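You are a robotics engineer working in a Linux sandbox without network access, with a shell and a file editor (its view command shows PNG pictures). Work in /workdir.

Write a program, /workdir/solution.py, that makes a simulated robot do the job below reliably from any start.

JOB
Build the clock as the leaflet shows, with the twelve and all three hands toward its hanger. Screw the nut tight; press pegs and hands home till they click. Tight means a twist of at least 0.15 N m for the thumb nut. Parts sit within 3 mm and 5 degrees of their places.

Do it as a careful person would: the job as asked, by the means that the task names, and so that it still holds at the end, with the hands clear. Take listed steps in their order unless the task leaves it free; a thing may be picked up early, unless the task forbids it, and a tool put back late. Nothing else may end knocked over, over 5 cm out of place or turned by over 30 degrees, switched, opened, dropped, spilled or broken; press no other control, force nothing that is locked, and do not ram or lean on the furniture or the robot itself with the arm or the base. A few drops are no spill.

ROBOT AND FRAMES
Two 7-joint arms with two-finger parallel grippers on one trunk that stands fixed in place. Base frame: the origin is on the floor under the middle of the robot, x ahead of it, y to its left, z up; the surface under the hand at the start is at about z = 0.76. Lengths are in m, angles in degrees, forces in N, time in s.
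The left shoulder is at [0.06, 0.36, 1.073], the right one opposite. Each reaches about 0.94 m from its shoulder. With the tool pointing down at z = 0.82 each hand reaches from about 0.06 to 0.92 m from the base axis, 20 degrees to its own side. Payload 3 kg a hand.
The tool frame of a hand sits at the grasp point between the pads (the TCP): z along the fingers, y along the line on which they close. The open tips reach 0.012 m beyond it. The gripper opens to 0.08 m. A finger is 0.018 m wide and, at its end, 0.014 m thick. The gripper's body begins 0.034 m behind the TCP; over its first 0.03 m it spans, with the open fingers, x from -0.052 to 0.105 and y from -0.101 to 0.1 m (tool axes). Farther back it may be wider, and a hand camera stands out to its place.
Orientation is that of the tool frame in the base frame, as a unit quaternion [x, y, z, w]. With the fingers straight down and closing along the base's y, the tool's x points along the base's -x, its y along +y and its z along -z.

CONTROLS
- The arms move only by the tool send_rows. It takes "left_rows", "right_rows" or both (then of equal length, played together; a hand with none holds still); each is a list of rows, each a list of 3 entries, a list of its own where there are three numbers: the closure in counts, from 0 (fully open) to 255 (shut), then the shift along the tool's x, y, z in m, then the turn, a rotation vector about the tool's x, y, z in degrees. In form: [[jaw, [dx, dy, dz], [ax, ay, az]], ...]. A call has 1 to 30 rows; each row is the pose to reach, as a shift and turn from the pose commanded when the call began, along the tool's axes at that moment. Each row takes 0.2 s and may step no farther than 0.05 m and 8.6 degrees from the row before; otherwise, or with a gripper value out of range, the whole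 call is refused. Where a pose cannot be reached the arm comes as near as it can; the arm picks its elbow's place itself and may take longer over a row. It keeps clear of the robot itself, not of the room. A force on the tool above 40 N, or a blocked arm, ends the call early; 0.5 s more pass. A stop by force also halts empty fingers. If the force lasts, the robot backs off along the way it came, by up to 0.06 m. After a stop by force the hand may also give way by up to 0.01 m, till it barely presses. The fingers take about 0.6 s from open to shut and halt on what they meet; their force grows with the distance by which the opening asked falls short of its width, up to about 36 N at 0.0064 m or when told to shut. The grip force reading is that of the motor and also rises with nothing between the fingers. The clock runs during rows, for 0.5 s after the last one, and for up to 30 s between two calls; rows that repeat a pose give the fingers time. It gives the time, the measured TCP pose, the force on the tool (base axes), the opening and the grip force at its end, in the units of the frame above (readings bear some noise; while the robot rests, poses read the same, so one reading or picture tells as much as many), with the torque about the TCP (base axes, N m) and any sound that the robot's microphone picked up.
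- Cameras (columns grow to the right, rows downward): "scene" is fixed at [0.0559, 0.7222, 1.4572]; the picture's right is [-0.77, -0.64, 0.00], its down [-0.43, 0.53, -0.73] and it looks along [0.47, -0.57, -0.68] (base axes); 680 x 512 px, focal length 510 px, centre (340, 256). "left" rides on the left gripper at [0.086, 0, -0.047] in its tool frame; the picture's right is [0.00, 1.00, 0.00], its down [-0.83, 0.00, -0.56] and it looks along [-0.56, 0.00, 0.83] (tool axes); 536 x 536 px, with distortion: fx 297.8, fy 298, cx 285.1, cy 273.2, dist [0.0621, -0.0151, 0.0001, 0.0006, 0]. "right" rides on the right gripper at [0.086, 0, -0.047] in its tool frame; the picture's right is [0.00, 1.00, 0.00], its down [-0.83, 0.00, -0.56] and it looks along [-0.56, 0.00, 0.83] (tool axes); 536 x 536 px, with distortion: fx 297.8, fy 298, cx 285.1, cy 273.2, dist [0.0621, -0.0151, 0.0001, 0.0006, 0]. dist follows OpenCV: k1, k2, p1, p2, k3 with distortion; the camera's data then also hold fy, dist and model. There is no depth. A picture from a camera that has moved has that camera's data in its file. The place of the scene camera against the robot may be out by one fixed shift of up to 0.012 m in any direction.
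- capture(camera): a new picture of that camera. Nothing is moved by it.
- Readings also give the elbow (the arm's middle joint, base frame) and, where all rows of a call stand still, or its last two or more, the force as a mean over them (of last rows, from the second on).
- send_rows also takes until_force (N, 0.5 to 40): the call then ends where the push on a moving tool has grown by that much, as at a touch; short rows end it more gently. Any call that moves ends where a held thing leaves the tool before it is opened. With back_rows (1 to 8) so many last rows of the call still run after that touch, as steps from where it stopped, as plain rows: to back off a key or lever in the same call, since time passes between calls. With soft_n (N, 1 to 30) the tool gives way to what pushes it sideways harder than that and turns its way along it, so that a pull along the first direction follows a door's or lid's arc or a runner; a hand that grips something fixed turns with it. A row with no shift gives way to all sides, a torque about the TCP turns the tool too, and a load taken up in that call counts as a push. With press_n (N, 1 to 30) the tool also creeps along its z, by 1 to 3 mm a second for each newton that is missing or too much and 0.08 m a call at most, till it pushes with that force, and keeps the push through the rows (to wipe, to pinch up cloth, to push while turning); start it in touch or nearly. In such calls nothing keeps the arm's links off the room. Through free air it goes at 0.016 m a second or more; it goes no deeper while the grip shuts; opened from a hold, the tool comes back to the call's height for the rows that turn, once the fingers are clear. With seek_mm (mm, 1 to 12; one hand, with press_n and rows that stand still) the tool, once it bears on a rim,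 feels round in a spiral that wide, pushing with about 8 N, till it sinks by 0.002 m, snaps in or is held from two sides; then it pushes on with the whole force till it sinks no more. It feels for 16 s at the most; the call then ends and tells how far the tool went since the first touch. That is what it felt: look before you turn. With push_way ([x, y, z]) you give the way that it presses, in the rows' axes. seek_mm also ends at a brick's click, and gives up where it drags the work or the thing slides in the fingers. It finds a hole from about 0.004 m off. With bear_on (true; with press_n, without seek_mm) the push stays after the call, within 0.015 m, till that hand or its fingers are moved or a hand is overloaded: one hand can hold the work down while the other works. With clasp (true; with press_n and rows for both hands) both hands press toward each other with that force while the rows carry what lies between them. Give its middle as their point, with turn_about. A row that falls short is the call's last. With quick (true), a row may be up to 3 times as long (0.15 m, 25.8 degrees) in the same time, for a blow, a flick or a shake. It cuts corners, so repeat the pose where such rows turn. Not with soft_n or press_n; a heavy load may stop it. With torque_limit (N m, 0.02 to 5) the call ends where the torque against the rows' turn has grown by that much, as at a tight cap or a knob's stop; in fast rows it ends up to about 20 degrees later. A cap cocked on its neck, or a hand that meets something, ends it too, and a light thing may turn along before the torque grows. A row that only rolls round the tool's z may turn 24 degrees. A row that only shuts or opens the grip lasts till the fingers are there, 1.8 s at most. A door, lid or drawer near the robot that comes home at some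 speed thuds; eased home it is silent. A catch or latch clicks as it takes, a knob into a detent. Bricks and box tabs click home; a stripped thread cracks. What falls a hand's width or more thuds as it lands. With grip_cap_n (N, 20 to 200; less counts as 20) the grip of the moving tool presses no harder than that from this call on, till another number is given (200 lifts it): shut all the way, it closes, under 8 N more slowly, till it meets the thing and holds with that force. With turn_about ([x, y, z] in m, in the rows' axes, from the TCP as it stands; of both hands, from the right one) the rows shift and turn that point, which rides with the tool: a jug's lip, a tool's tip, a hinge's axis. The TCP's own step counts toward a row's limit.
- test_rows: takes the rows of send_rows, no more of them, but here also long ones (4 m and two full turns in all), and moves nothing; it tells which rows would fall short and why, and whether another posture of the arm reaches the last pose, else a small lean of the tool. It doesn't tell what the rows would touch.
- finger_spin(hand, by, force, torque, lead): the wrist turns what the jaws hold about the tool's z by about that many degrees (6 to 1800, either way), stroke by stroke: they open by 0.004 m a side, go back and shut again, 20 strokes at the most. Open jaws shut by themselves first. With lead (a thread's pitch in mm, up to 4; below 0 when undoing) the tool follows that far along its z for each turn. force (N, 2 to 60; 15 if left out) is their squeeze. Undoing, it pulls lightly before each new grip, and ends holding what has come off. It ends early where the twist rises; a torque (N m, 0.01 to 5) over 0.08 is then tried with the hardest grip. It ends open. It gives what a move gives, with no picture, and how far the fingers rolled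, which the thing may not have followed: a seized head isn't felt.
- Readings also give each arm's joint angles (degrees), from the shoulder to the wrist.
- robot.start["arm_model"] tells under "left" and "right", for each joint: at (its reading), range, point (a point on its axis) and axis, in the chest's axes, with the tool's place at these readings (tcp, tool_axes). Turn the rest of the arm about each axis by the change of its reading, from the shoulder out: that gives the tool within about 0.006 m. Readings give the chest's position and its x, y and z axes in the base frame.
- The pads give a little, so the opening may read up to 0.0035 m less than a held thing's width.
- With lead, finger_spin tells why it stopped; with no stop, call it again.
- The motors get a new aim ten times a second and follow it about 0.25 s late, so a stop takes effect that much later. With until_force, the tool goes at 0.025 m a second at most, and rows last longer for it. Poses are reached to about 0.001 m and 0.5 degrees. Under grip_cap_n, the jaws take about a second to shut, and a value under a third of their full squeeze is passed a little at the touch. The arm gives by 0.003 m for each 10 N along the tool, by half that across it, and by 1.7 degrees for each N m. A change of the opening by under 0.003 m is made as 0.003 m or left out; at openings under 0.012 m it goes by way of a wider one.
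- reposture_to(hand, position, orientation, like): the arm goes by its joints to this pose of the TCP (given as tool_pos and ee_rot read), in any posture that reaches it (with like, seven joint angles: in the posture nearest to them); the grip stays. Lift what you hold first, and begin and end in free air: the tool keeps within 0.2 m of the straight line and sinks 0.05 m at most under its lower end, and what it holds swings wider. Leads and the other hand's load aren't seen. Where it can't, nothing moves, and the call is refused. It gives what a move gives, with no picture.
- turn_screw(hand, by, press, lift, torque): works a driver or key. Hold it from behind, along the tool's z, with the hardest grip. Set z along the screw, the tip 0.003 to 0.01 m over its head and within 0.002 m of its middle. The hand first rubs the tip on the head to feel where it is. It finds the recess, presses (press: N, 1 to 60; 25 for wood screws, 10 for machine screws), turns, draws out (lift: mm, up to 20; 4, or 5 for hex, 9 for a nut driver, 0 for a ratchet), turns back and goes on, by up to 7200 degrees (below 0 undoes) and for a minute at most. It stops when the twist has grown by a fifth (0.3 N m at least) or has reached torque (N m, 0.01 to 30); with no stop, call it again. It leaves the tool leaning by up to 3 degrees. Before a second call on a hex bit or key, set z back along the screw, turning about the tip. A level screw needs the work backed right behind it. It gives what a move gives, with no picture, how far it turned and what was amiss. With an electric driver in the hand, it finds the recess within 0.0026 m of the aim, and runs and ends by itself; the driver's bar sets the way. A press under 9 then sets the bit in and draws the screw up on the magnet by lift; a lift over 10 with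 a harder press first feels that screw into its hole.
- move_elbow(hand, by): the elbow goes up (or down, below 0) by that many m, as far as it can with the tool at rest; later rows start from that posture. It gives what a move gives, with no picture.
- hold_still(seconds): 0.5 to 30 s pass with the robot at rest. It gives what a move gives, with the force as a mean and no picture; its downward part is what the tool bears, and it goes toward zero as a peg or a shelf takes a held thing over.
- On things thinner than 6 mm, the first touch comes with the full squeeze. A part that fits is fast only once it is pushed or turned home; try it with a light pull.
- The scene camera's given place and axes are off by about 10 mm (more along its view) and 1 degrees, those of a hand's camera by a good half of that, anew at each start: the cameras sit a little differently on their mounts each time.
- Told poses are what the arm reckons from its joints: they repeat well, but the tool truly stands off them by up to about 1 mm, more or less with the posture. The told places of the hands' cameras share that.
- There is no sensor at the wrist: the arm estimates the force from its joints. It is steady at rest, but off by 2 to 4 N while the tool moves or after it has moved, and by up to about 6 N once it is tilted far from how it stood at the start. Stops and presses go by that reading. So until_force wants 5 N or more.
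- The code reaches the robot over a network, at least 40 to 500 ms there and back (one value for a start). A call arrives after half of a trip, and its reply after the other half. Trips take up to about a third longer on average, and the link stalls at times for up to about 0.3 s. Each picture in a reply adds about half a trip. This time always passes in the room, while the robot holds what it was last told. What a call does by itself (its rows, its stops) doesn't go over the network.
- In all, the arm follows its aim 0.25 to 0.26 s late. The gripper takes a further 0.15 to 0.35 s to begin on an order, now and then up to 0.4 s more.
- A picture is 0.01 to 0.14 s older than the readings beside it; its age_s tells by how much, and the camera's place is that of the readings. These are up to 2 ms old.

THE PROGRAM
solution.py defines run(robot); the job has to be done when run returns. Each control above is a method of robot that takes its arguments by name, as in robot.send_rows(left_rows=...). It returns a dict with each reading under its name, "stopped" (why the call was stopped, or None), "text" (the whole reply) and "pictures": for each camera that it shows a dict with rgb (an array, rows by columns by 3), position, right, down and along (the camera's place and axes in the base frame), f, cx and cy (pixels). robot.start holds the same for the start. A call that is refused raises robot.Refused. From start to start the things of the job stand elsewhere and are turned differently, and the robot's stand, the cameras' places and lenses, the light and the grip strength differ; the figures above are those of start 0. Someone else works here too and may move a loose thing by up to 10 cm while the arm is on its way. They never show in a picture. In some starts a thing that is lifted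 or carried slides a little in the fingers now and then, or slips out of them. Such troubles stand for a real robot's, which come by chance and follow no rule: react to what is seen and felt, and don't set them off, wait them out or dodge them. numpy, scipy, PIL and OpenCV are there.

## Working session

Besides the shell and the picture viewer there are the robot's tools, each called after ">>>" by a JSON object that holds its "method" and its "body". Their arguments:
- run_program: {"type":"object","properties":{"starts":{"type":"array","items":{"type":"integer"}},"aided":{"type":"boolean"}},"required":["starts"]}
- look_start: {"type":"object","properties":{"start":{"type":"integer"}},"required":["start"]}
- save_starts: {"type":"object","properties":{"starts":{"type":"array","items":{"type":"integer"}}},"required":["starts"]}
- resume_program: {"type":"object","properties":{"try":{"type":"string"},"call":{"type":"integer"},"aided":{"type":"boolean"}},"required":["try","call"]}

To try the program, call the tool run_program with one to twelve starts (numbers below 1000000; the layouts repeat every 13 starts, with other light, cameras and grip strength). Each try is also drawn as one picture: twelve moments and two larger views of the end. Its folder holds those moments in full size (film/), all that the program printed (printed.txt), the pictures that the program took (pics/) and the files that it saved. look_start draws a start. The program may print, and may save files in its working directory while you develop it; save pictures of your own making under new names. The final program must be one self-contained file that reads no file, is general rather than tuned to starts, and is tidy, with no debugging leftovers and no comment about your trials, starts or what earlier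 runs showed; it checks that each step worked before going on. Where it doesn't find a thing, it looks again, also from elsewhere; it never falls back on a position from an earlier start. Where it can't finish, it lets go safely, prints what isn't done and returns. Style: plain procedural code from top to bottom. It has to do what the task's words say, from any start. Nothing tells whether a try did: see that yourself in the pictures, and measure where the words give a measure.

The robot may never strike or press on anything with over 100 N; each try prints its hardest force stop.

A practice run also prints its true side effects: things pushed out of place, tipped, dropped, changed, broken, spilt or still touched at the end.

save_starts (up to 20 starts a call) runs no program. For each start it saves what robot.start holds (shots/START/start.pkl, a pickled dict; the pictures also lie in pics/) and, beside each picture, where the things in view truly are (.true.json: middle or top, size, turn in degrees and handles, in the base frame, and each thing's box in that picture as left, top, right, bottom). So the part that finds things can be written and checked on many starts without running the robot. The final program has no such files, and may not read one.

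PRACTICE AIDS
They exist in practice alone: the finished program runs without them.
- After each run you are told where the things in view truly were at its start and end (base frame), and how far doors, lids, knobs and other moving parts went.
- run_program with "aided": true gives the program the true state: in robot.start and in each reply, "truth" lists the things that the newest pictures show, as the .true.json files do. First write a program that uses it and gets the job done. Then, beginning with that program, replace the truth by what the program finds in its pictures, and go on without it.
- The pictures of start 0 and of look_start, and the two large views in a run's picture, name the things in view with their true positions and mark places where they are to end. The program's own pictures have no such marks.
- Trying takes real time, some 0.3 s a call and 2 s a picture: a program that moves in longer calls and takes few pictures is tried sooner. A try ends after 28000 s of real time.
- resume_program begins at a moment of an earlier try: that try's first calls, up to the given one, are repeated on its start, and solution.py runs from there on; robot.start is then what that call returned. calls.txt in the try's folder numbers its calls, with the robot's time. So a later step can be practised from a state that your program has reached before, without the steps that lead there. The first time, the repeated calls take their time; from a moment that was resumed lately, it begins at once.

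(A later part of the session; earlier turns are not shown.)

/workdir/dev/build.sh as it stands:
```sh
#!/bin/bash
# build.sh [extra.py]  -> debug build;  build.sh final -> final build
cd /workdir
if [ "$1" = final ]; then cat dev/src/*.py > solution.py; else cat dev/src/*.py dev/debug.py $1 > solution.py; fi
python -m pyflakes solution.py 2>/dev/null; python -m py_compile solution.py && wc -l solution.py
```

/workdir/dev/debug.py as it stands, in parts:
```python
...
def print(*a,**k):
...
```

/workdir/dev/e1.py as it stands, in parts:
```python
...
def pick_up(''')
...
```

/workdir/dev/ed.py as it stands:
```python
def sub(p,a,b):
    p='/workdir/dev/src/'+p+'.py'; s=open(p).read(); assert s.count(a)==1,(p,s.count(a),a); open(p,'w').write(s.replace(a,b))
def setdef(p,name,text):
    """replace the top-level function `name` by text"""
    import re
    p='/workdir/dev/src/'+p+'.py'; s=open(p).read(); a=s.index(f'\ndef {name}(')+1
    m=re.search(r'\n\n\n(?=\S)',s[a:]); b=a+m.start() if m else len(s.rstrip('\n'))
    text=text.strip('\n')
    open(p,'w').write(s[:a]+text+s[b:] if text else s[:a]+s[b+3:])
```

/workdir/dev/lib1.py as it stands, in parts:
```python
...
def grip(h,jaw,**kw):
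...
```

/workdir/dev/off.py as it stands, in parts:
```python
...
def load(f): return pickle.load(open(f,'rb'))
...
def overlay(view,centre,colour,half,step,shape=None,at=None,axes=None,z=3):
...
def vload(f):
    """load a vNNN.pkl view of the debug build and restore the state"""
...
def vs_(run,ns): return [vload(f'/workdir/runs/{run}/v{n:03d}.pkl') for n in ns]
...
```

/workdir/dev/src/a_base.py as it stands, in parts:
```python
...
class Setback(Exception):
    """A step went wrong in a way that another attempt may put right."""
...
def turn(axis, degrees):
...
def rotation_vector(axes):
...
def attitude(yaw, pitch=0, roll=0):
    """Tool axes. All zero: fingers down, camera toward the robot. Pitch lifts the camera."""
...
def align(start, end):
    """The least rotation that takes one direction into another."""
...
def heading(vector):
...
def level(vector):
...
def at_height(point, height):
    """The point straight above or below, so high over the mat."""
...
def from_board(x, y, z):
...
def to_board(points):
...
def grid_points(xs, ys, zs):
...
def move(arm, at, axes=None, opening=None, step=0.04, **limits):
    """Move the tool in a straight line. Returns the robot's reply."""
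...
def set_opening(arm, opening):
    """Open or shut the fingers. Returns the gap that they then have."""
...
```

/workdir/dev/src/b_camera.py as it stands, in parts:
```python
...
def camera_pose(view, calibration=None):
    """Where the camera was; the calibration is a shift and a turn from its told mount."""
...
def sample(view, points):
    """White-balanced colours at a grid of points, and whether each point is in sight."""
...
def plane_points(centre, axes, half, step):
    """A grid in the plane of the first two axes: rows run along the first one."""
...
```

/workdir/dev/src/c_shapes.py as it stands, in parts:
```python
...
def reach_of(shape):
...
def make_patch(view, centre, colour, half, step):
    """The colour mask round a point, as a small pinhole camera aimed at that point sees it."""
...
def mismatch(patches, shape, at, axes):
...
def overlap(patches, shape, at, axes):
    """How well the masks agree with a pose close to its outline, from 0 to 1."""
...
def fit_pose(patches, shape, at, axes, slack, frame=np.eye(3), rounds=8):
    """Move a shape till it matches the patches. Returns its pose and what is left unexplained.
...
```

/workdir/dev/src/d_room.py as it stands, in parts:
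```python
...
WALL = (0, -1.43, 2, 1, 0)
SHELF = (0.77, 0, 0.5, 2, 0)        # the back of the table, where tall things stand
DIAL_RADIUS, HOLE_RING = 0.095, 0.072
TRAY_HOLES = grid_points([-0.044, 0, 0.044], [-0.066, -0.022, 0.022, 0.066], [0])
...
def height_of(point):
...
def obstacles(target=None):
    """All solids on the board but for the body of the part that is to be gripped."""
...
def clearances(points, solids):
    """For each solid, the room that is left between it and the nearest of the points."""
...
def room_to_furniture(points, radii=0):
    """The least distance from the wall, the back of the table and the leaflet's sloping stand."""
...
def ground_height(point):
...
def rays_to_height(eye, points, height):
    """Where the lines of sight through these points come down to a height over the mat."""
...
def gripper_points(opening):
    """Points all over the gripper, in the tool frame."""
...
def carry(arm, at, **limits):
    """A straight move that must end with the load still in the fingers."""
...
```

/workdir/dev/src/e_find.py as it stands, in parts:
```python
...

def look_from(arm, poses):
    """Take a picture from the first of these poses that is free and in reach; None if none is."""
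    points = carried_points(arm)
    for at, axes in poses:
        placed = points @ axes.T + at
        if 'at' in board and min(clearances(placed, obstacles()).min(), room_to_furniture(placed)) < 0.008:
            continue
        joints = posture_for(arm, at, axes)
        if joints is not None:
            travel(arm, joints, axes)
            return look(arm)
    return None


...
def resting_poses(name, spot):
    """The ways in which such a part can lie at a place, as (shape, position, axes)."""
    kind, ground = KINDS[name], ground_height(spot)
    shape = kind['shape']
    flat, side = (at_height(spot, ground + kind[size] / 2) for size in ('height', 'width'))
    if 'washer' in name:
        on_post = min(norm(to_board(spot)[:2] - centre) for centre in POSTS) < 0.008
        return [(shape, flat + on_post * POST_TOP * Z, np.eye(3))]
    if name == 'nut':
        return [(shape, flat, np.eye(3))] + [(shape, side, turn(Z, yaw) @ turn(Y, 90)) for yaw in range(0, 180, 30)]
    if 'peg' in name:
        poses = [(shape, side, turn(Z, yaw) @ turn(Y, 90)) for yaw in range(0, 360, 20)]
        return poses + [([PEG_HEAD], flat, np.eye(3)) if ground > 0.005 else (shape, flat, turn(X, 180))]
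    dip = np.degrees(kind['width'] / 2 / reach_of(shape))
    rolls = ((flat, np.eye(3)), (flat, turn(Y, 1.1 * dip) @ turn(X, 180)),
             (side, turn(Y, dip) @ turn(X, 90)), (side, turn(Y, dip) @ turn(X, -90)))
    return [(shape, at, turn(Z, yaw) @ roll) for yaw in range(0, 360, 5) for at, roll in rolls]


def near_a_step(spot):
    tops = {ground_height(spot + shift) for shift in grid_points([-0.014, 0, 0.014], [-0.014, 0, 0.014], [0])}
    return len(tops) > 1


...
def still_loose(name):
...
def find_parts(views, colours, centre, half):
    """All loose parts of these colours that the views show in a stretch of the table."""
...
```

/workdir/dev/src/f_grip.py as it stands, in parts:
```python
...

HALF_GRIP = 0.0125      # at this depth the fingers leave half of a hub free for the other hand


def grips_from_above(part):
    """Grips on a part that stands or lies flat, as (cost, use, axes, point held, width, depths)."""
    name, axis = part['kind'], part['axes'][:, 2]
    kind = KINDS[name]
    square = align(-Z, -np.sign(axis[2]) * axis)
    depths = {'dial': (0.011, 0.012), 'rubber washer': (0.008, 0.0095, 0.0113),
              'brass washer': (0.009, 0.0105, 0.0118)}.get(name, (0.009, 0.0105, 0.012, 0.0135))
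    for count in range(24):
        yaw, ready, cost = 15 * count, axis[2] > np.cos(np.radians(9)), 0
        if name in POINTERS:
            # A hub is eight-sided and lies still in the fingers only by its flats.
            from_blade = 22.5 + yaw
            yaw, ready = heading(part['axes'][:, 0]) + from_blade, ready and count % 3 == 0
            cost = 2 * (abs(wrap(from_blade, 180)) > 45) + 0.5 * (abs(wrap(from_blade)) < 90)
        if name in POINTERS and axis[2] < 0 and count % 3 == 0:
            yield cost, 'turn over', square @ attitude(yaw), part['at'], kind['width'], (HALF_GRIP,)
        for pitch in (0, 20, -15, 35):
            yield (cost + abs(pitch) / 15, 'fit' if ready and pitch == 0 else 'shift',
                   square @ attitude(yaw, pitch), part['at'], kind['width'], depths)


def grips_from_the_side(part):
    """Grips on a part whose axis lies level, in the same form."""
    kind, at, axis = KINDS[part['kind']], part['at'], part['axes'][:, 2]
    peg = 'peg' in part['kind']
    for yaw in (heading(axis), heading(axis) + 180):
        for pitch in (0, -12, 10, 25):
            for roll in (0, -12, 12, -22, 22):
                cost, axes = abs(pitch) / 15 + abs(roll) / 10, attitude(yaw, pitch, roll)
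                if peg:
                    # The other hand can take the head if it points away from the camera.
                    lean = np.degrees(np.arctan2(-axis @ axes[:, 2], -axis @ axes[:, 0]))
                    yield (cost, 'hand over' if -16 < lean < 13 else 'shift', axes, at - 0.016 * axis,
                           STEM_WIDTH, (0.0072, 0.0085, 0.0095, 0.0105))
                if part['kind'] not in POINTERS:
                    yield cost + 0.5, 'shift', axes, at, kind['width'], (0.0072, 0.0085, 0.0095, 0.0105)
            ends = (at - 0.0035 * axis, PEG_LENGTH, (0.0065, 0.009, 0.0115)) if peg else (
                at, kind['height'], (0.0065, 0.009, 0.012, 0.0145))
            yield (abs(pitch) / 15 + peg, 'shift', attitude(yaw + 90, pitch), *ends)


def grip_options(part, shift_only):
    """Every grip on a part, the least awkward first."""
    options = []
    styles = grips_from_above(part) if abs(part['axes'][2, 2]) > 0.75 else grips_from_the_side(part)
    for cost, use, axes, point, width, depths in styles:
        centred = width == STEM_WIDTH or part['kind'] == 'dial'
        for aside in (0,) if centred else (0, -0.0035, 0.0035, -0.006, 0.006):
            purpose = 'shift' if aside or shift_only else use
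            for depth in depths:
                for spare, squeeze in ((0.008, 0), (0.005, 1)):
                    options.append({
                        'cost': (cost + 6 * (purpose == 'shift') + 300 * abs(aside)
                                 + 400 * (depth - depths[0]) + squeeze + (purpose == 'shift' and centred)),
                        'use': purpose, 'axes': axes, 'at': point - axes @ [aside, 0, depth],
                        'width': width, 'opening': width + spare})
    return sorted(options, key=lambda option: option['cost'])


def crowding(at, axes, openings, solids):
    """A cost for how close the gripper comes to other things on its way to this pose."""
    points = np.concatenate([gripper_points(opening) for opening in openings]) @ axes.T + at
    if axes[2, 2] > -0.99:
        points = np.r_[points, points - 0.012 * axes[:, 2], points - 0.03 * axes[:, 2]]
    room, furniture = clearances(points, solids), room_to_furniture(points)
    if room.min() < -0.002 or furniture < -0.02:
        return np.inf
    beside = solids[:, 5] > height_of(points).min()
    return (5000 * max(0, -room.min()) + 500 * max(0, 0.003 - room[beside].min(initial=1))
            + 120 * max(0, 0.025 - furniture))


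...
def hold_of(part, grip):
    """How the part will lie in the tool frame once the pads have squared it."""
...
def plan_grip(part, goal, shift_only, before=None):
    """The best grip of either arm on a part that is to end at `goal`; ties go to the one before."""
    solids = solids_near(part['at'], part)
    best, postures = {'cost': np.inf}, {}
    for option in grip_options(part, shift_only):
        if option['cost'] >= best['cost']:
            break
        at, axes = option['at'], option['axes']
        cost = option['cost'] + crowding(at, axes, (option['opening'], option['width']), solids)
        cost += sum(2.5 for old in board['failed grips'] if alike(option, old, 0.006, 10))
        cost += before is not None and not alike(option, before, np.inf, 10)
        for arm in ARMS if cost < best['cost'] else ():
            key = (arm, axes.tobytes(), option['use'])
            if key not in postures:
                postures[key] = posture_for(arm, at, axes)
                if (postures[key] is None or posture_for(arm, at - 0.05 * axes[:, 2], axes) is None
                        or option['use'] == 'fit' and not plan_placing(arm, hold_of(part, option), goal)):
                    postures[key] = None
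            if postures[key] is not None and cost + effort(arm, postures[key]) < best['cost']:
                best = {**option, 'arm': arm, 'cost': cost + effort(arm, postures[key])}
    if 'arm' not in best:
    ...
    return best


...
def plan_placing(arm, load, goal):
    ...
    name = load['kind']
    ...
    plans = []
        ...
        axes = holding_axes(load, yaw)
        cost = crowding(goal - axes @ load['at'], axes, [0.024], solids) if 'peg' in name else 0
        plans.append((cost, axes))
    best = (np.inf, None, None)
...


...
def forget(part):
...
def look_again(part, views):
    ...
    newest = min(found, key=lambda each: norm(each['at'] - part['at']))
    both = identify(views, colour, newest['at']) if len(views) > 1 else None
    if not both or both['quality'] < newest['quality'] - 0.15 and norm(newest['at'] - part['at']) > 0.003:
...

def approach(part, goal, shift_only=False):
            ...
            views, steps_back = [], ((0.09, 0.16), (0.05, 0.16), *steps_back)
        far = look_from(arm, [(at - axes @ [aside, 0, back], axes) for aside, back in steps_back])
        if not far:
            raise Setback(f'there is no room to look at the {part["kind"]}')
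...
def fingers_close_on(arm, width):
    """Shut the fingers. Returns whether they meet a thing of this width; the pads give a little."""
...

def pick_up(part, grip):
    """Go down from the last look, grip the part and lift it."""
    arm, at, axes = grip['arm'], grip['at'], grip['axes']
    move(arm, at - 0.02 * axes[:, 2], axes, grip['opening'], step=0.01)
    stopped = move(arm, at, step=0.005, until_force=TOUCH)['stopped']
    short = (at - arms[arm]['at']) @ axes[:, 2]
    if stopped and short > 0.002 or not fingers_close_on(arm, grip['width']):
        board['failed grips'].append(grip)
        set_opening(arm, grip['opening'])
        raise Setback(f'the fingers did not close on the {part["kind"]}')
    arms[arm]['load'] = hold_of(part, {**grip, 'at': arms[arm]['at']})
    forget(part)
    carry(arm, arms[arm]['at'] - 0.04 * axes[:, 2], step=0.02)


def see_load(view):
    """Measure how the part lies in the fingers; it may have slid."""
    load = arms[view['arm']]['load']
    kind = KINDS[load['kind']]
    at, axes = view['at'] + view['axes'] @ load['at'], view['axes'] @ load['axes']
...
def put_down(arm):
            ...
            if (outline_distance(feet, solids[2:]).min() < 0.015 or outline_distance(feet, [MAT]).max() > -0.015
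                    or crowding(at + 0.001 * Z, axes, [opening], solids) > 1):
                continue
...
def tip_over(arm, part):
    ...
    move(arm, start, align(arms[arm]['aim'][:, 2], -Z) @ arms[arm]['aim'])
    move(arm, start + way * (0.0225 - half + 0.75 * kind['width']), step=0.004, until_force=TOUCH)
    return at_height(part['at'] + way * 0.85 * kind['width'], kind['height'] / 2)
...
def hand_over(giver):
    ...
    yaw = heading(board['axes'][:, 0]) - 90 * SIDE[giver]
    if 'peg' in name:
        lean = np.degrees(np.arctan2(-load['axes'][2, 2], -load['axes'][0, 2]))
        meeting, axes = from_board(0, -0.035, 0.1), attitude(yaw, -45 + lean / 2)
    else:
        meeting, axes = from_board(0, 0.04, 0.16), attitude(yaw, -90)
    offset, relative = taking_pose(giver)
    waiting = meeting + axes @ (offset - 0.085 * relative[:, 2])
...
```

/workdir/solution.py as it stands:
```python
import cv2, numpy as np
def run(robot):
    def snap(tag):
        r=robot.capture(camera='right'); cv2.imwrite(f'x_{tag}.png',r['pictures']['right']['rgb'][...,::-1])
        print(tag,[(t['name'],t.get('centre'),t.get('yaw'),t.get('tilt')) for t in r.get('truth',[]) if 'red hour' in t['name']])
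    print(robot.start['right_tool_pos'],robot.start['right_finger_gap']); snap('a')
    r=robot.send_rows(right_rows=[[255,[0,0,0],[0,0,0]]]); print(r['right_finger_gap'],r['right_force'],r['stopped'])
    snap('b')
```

View /tmp/o.png

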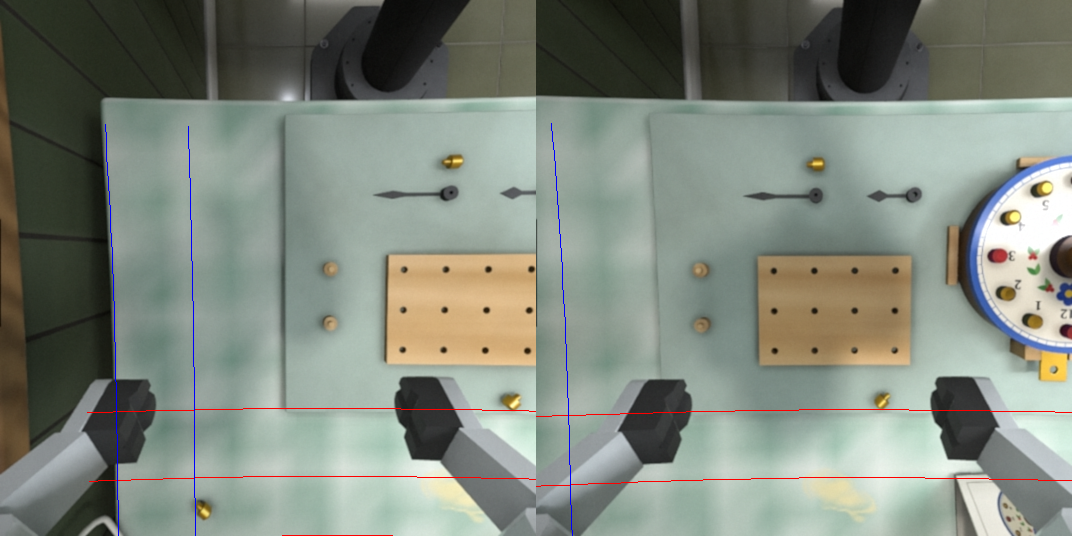

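```bash
cd /workdir/dev; cat > t10.py <<'E'
exec(open('off.py').read())
import itertools
# top-down mosaics of the back of the table from all views of a run
def mosaic(run):
    acc=None
    for f in sorted(glob.glob(f'/workdir/runs/{run}/v*.pkl')):
        v=vload(f)
        if 'at' not in board or not arms[v['arm']]['calibration'].any(): continue
        pts=plane_points(from_board(0.3,0.1,TABLE_TOP),board['axes'],(0.25,0.65),0.0012)
        c,s=sample(v,pts); eye,ax=camera_pose(v); s&=((pts-eye)@ax[:,2]>0.3*norm(pts-eye,axis=-1))
        d=norm(level(pts-eye),axis=-1)/height_of(eye)+0.0
        d=np.where(s,d,1e9)
        if acc is None: acc=c.copy(); best=d
        m=d<best; acc[m]=c[m]; best=np.minimum(best,d)
    im=np.clip(acc[::-1,::-1,::-1],0,255).astype(np.uint8).copy(); im[best[::-1,::-1]>1e8]=0
    for x in (0.2,0.27,0.35,0.45): cv2.line(im,(0,int((0.55-x)/0.0012)),(2000,int((0.55-x)/0.0012)),(0,0,255),1)
    for y in (-.4,-.2,0,.2,.4): cv2.line(im,(int((0.75-y)/0.0012),0),(int((0.75-y)/0.0012),20),(255,0,0),2)
    return im
a=mosaic('029_start111'); s=cv2.imread('/workdir/shots/7/pics/000_scene.png') 
if s is None: s=cv2.imread(glob.glob('/workdir/shots/7/pics/*scene*.png')[0])
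s2=cv2.imread(glob.glob('/workdir/shots/4/pics/*scene*.png')[0])
b=np.hstack([s,s2]); b=cv2.resize(b,(a.shape[1],int(b.shape[0]*a.shape[1]/b.shape[1])))
cv2.imwrite('/tmp/o.png',np.vstack([a,b]))
E
python t10.py
```

```text
(no output)
```

View /tmp/o.png

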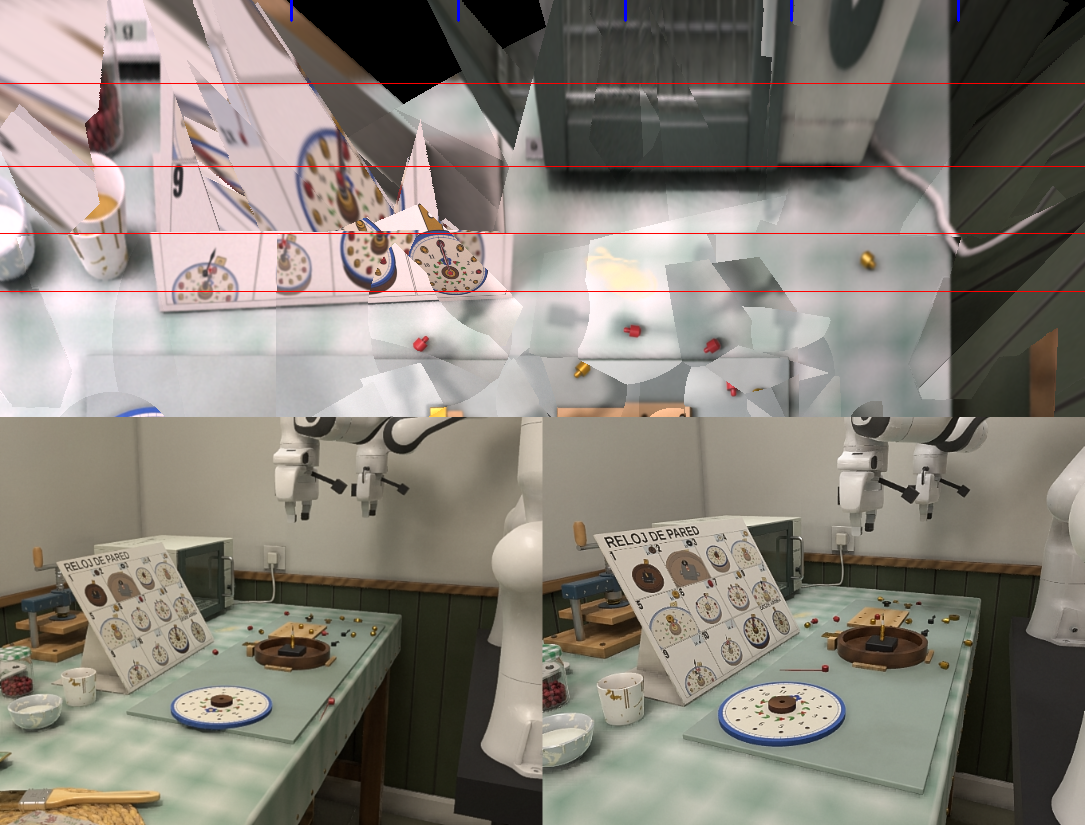

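```bash
cd /workdir/dev; cp -r src /tmp/src_before_e2; cat > e2.py <<'E'
from ed import *
sub('d_room',"SHELF = (0.77, 0, 0.5, 2, 0)        # the back of the table, where tall things stand","SHELF = (0.78, 0.69, 0.5, 1, 0)     # the back of the table, where tall things stand")
sub('e_find','''def look_from(arm, poses):''','''def look_from(arm, poses, furniture=0.008):''')
sub('e_find','''        if 'at' in board and min(clearances(placed, obstacles()).min(), room_to_furniture(placed)) < 0.008:
''','''        if 'at' in board and (clearances(placed, obstacles()).min() < 0.008 or room_to_furniture(placed) < furniture):
''')
sub('e_find','''        poses = [(shape, side, turn(Z, yaw) @ turn(Y, 90)) for yaw in range(0, 360, 20)]
''','''        poses = [(shape, side, turn(Z, yaw) @ turn(Y, 90)) for yaw in range(0, 360, 20)]
        poses += [(shape, side, turn(Z, yaw) @ turn(Y, 134)) for yaw in range(0, 360, 30)]     # on the bevel
''')
setdef('e_find','near_a_step','''def grounds_near(spot):
    return {ground_height(spot + shift) for shift in grid_points([-0.014, 0, 0.014], [-0.014, 0, 0.014], [0])}
''')
setdef('e_find','identify','''def best_guess(views, colour, spot, uneven):
    """The kind and the resting pose that explain the views best, with that pose roughly fitted."""
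    guesses = []
    for name, kind in KINDS.items():
        if kind['colour'] != colour or not still_loose(name):
            continue
        half = 0.094 if name in POINTERS else 0.028
        patches = [make_patch(view, spot, colour, half, 0.001) for view in views]
        blank = sum(np.sum((patch['mask'] * patch['weight']) ** 2) for patch in patches)
        tried = []
        for pose in sorted(resting_poses(name, spot), key=lambda pose: np.sum(mismatch(patches, *pose) ** 2)):
            if len(tried) < 6 and all(norm(rotation_vector(pose[2] @ other.T)) > 25 for other in tried):
                tried.append(pose[2])
                slack = [0.01, 0.01, 0.004 if uneven else 0.001, 1, 1, 30]
                at, axes, left = fit_pose(patches, *pose, slack, rounds=5)
                guesses.append((blank - left, name, pose, at, axes))
    return max(guesses, key=lambda guess: guess[0])[1:] if guesses else None


def identify(views, colour, spot):
    """The part of this colour that best explains what the views show at a place; or None."""
    def in_sight(view):
        return sample(view, plane_points(spot, np.eye(3), 0.006, 0.003))[1].mean() > 0.7

    views = sorted(filter(in_sight, views), key=lambda view: norm(camera_pose(view)[0] - spot))[:3]
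    grounds = grounds_near(spot)
    uneven = len(grounds) > 1
    guess = views and best_guess(views, colour, spot, uneven)
    if not guess:
        return None
    name, (shape, rest_at, rest_axes), at, axes = guess
    eye = camera_pose(views[0])[0]
    step = 0.0005 if norm(eye - spot) < 0.2 else 0.0008
    patches = [make_patch(view, at, colour, reach_of(shape) + 0.008, step) for view in views]
    axes = axes @ align(rest_axes[2], axes[2])
    at, axes, left = fit_pose(patches, shape, at, axes, [0.01, 0.01, 0.003 if uneven else 0.001, 0, 0, 30])
    leaning = fit_pose(patches, shape, at, axes, [0.01, 0.01, 0.003, 12, 12, 30])
    leans = left - leaning[2] > (0.15 if uneven else 0.4) * left and norm(rotation_vector(leaning[1] @ axes.T)) > 6
    if leans:
        at, axes, _ = leaning
    quality = overlap(patches, shape, at, axes)
    # What a part rests on tells its height better than the pictures do.
    height = min((ground + height_of(rest_at) - ground_height(spot) for ground in grounds),
                 key=lambda height: abs(height - height_of(at)))
    if not leans and (len(views) == 1 or abs(height - height_of(at)) < 0.004):
        at = at_height(rays_to_height(eye, at, np.clip(height_of(at), height - 0.0015, height + 0.0015)), height)
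    return {'kind': name, 'at': at, 'axes': axes, 'quality': quality} if quality > 0.5 else None
''')
sub('f_grip','''HALF_GRIP = 0.0125      # at this depth the fingers leave half of a hub free for the other hand
''','''HALF_GRIP = 0.0125      # at this depth the fingers leave half of a hub free for the other hand
STEM_MIDDLE = 0.0085    # from the middle of a peg's head
HEAD_ROOM = 0.0035      # the fingers come down beside a stem this far from its head
''')
sub('f_grip','''        for pitch in (0, 20, -15, 35):
''','''        if 'peg' in name and axis[2] < 0:
            yield 0, 'hand over', square @ attitude(yaw), part['at'] - STEM_MIDDLE * axis, STEM_WIDTH, (0.0095,)
        for pitch in (0, 20, -15, 35):
''')
setdef('f_grip','grips_from_the_side','''def grips_from_the_side(part):
    """Grips on a part whose axis lies level, in the same form."""
    kind, at, axis = KINDS[part['kind']], part['at'], part['axes'][:, 2]
    peg = 'peg' in part['kind']
    depths = (0.0072, 0.0085, 0.0095, 0.0105)
    for yaw in (heading(axis), heading(axis) + 180):
        for pitch in (0, -12, 10, 25):
            for roll in (0, -12, 12, -22, 22):
                cost, axes = abs(pitch) / 15 + abs(roll) / 10, attitude(yaw, pitch, roll)
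                if peg:
                    # The pads' edges hold the stem. The other hand can take a head that points away.
                    stem = at - STEM_MIDDLE * axis - 0.0065 * np.sign(axis @ axes[:, 0]) * axes[:, 0]
                    use = 'hand over' if -16 < peg_lean(axes.T @ axis) < 13 else 'shift'
                    yield cost, use, axes, stem, STEM_WIDTH, depths
                if part['kind'] not in POINTERS:
                    yield cost + 0.5, 'shift', axes, at, kind['width'], (*depths, 0.012, 0.013)
                for skew in (-30, 30) if peg and abs(roll) < 20 else ():
                    yield cost + 4, 'shift', attitude(yaw + skew, pitch, roll), at, 0.0165, (0.0085, 0.012)
            ends = (at - 0.0035 * axis, PEG_LENGTH, (0.0065, 0.009, 0.0115)) if peg else (
                at, kind['height'], (0.0065, 0.009, 0.012, 0.0145))
            yield (abs(pitch) / 15 + peg, 'shift', attitude(yaw + 90, pitch), *ends)


def peg_lean(axis):
    """The slope of a peg in the tool frame: 0 with its head away from the camera, -90 with it ahead."""
    return np.degrees(np.arctan2(-axis[2], -axis[0]))
''')
sub('f_grip','''        centred = width == STEM_WIDTH or part['kind'] == 'dial'
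''','''        centred = width == STEM_WIDTH or part['kind'] == 'dial'
        slide = HEAD_ROOM * part['axes'][:, 2] * (width == STEM_WIDTH)
''')
sub('f_grip',"""'use': purpose, 'axes': axes, 'at': point - axes @ [aside, 0, depth],
                        'width': width, 'opening': width + spare})""","""'use': purpose, 'axes': axes, 'at': point - axes @ [aside, 0, depth] - slide,
                        'slide': slide, 'width': width, 'opening': width + spare})""")
sub('f_grip','''def crowding(at, axes, openings, solids):
    """A cost for how close the gripper comes to other things on its way to this pose."""
    points = np.concatenate([gripper_points(opening) for opening in openings]) @ axes.T + at
''','''def crowding(points, axes, solids):
    """A cost for how close these points of the gripper come to other things on their way there."""
''')
sub('f_grip','''        cost = option['cost'] + crowding(at, axes, (option['opening'], option['width']), solids)
''','''        swept = np.r_[gripper_points(option['opening']) @ axes.T + at,
                      gripper_points(option['width']) @ axes.T + at + option['slide']]
        cost = option['cost'] + crowding(swept, axes, solids)
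''')
sub('f_grip','''        cost = crowding(goal - axes @ load['at'], axes, [0.024], solids) if 'peg' in name else 0
''','''        cost = crowding((gripper_points(0.024) - load['at']) @ axes.T + goal, axes, solids) if 'peg' in name else 0
''')
sub('f_grip',"crowding(at + 0.001 * Z, axes, [opening], solids) > 1","crowding(gripper_points(opening) @ axes.T + at + 0.001 * Z, axes, solids) > 1")
sub('f_grip','''        far = look_from(arm, [(at - axes @ [aside, 0, back], axes) for aside, back in steps_back])
''','''        poses = [(at - axes @ [aside, 0, back], axes) for aside, back in steps_back]
        far = look_from(arm, poses) or look_from(arm, poses + [(at + 0.05 * Z, axes)], FURNITURE_LEEWAY)
''')
sub('f_grip',"furniture < -0.02:","furniture < FURNITURE_LEEWAY:")
sub('d_room','''DIAL_RADIUS, HOLE_RING''','''FURNITURE_LEEWAY = -0.02            # wall, shelf and leaflet are reckoned this much too large
DIAL_RADIUS, HOLE_RING''')
setdef('f_grip','pick_up','''def pick_up(part, grip):
    """Go down from the last look, grip the part and lift it."""
    arm, at, axes = grip['arm'], grip['at'], grip['axes']
    move(arm, at - 0.02 * axes[:, 2], axes, grip['opening'], step=0.01)
    stopped = move(arm, at, step=0.005, until_force=TOUCH)['stopped']
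    blocked = stopped and (at - arms[arm]['at']) @ axes[:, 2] > 0.002
    held_at = arms[arm]['at'] + grip['slide']
    if grip['slide'].any() and not blocked:
        # Half shut, the fingers go along the stem till their edges lie against the head.
        set_opening(arm, STEM_WIDTH + 0.003)
        move(arm, arms[arm]['at'] + 1.3 * grip['slide'], step=0.002, until_force=6)
    if blocked or not fingers_close_on(arm, grip['width']):
        board['failed grips'].append(grip)
        set_opening(arm, grip['opening'])
        raise Setback(f'the fingers did not close on the {part["kind"]}')
    arms[arm]['load'] = hold_of(part, {**grip, 'at': held_at})
    forget(part)
    carry(arm, arms[arm]['at'] - 0.04 * axes[:, 2], step=0.02)
''')
sub('f_grip','''    if 'peg' in name:
        lean = np.degrees(np.arctan2(-load['axes'][2, 2], -load['axes'][0, 2]))
        meeting, axes = from_board(0, -0.035, 0.1), attitude(yaw, -45 + lean / 2)
    else:
        meeting, axes = from_board(0, 0.04, 0.16), attitude(yaw, -90)
''','''    lean = peg_lean(load['axes'][:, 2]) if 'peg' in name else -90
    meeting = from_board(0, -0.035, 0.1) if lean > -45 else from_board(0, 0.04, 0.16)
    axes = attitude(yaw, lean / 2 - 45)
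''')
sub('f_grip',"way * (0.0225 - half + 0.75 * kind['width'])","way * (0.0225 - half + (1.25 if 'peg' in part['kind'] else 0.75) * kind['width'])")
E
python e2.py; ./build.sh; cat > t11.py <<'E'
exec(open('off.py').read())
import re
def centre(name,at,axes):
    if 'peg' in name: return at-0.0035*axes[:,2]
    if name in POINTERS: return at+axes[:,0]*{'hour hand':.0213,'minute hand':.0363,'second hand':.0388}[name]
    return at
res=[]
for run in sys.argv[1:]:
    for l in open(f'/workdir/runs/{run}/log.txt'):
        m=re.search(r'look_again v(\d+) \S+ (.*?) b(\[.*?\]) up(\S+) hd(\S+)(.*) n(\d+)$',l)
        if not m: continue
        n,k=int(m[1]),int(m[7]); vs=vs_(run,range(n-k+1,n+1)); spot=from_board(*np.array(eval(m[3]))/1000); spot=at_height(spot,ground_height(spot)+0.005)
        p=identify(vs,KINDS[m[2]]['colour'],spot)
        if not p: print(run,n,'NONE',l[20:150]); continue
        c=centre(p['kind'],p['at'],p['axes']); T=[t for t in vs[-1]['truth'] if 'centre' in t]; t=min(T,key=lambda t:norm(c-t['centre']))
        tilt=np.degrees(np.arccos(np.clip(p['axes'][2,2],-1,1))); e=(c-t['centre'])*1000
        if 'peg' in p['kind']: res.append([k,*e])
        if abs(tilt-t['tilt'])>12 and 'peg' in p['kind'] or p['kind']!=m[2] or (norm(e)>2.6 and norm(e)<30) or abs(p['axes'][2,2]-float(m[4]))>0.2: print(run,n,k,p['kind'],'tilt %.0f true %s'%(tilt,t['tilt']),e.round(1),'q%.2f'%p['quality'],'| was',m[4],m[6][:22])
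r=np.array(res); print(len(r),[ (k,np.median(r[r[:,0]==k,1:],0).round(2),r[r[:,0]==k,1:].std(0).round(2)) for k in (1,2)])
E
(python t11.py 029_start111 029_start108 > /tmp/a1 2>&1 &) ; python t11.py 029_start112 029_start114; sleep 5; cat /tmp/a1
```

```text
2198 solution.py
029_start112 118 1 gold peg tilt 83 true 90 [ 1.4  0.9 -3.4] q0.93 | was 0.11  err[1.3, 0.7, -2.6] t
029_start112 159 1 second hand tilt 90 true 1 [-96.  298.1 -36.5] q0.55 | was 0.92  q0.81
029_start114 67 1 gold peg tilt 82 true 90 [ 0.1 -1.8 -3.4] q0.94 | was 0.13  err[0.0, -1.8, -3.1] 
029_start114 106 1 hour hand tilt 171 true 0 [ -31.4 -100.8  -38. ] q0.91 | was 1.00  q0.91
72 [(1, array([ 0.42, -0.75, -0.02]), array([0.76, 0.74, 0.87])), (2, array([ 0.28, -0.84, -0.02]), array([0.71, 0.63, 0.29]))]
029_start111 38 1 nut tilt 0 true 29 [-0.8  0.9  3.5] q0.95 | was 1.00  err[-0.6, 0.6, 0.0] t
029_start111 55 1 red peg tilt 90 true 90 [-1.1 -3.  -0. ] q0.88 | was -0.00  err[-1.1, -2.4, -0.3]
029_start111 117 1 gold peg tilt 134 true 134 [-0.2 -0.6 -0.6] q0.95 | was 0.45  err[-0.5, 0.4, -5.3] 
029_start111 118 2 gold peg tilt 134 true 134 [-0.2 -0.5 -0.6] q0.94 | was 0.35  err[-0.9, -0.2, -3.5]
029_start111 120 4 gold peg tilt 134 true 134 [-0.2 -0.6 -0.6] q0.93 | was -0.00  err[-0.9, -0.4, -1.3]
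029_start111 121 5 gold peg tilt 134 true 134 [-0.2 -0.6 -0.6] q0.93 | was 0.00  err[-0.9, -0.4, -1.2]
029_start111 122 6 gold peg tilt 134 true 134 [-0.3 -0.6 -0.6] q0.93 | was 0.00  err[-0.8, -0.5, -1.5]
74 [(1, array([-0.33, -0.22, -0.04]), array([0.57, 0.75, 0.3 ])), (2, array([-0.34, -0.07, -0.04]), array([0.55, 0.5 , 0.22]))]
```

```bash
cd /workdir/dev; grep -E "look_again v(159|160|161) |survey" ../runs/029_start112/log.txt | tail -4 | cut -c1-140; grep -E "look_again v(38|39) " ../runs/029_start111/log.txt | cut -c1-140; cat > t12.py <<'E'
exec(open('off.py').read())
items=[]
for run,ns,col,b in (('029_start112',[159],'red',None),('029_start112',[159,160],'red',None),('029_start114',[106],'black',None),('029_start114',[106,107],'black',None)):
    vs=vs_(run,ns); p0=[p for p in parts if p['kind']==('second hand' if col=='red' else 'hour hand')][0]
    f=find_parts(vs[-1:],[col],p0['at'],0.025); p=min(f,key=lambda p:norm(p['at']-p0['at']))
    if len(vs)>1: p=identify(vs,col,p['at'])
    print(run,ns,to_board(p0['at']),p['kind'],to_board(p['at']),p['axes'][:,2],p['quality'])
    items.append(cv2.resize(overlay(vs[-1],p['at']+0.02*p['axes'][:,0],col,0.045,0.0004,KINDS[p['kind']]['shape'],p['at'],p['axes']),(320,320),interpolation=cv2.INTER_AREA))
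cv2.imwrite('/tmp/o.png',np.hstack(items))
E
python t12.py
```

```text
[828 1337s 2126w] survey v146 7.4c 
[879 1411s 2203w] look_again v159 0.3c second hand b[-192.2, 549.8, 0.6] up0.92 hd74.0 q0.81 n1
[881 1421s 2214w] look_again v160 0.7c second hand b[-192.6, 547.7, 6.4] up1.00 hd73.8 q0.74 n2
[884 1425s 2218w] look_again v161 0.9c second hand b[-192.7, 547.6, 7.1] up1.00 hd73.6 q0.80 n3
[125 184s 247w] look_again v38 0.1c nut b[-123.9, -201.4, 1.1] up1.00 hd43.7 err[-0.6, 0.6, 0.0] true yaw-164 tilt29 q0.95 n1
[128 189s 253w] look_again v39 0.2c nut b[-123.9, -201.8, 2.3] up0.87 hd90.2 err[-0.5, 0.3, 1.2] true yaw-164 tilt29 q0.97 n2
029_start112 [159] [-0.1941  0.5484  0.0066] second hand [-0.1922  0.5498  0.0006] [0.1103 0.3722 0.9216] 0.8050877
029_start112 [159, 160] [-0.1922  0.5498  0.0006] second hand [-0.1926  0.5478  0.005 ] [0. 0. 1.] 0.7429346
029_start114 [106] [-0.1256  0.085   0.0043] hour hand [-0.1258  0.0844  0.0045] [-0. -0.  1.] 0.9071545
029_start114 [106, 107] [-0.1258  0.0844  0.0042] hour hand [-0.1256  0.0841  0.0045] [-0.  0.  1.] 0.8761974
```

View /tmp/o.png

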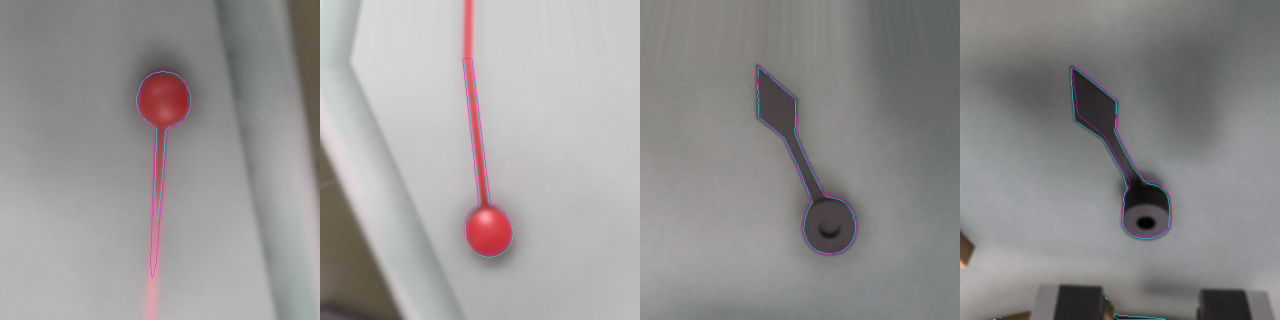

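```bash
cd /workdir; ls; ls dev dev/src; wc -l dev/src/*.py solution.py; ls runs | tail -20
```

```text
__pycache__
dev
pics
runs
shots
solution.py
start0
dev:
build.sh
cal1.py
cal2.py
debug.py
e1.py
e10.py
e11.py
e12.py
e13.py
e14.py
e15.py
e16.py
e17.py
e18.py
e2.py
e3.py
e4.py
e5.py
e6.py
e7.py
e8.py
e9.py
ed.py
geo.py
kin.py
lg.sh
lib0.py
lib1.py
mont.py
off.py
src
sv.py
t1.py
t10.py
t11.py
t12.py
t2.py
t5.py
t6.py
t7.py
t8.py
t9.py
x1.py
x2.py
x3.py
x3a.py
x4.py
x5.py

dev/src:
a_base.py
b_camera.py
c_shapes.py
d_room.py
e_find.py
f_grip.py
g_steps.py
   215 dev/src/a_base.py
   143 dev/src/b_camera.py
   138 dev/src/c_shapes.py
   297 dev/src/d_room.py
   397 dev/src/e_find.py
   445 dev/src/f_grip.py
   493 dev/src/g_steps.py
  2198 solution.py
  4326 total
024_start12
024_start2
024_start5
024_start6
025_start5
026_start12
027_start1
027_start12
027_start6
027_start7
028_start1
028_start10
028_start12
028_start9
029_start108
029_start111
029_start112
029_start114
030_start112
031_start112
```

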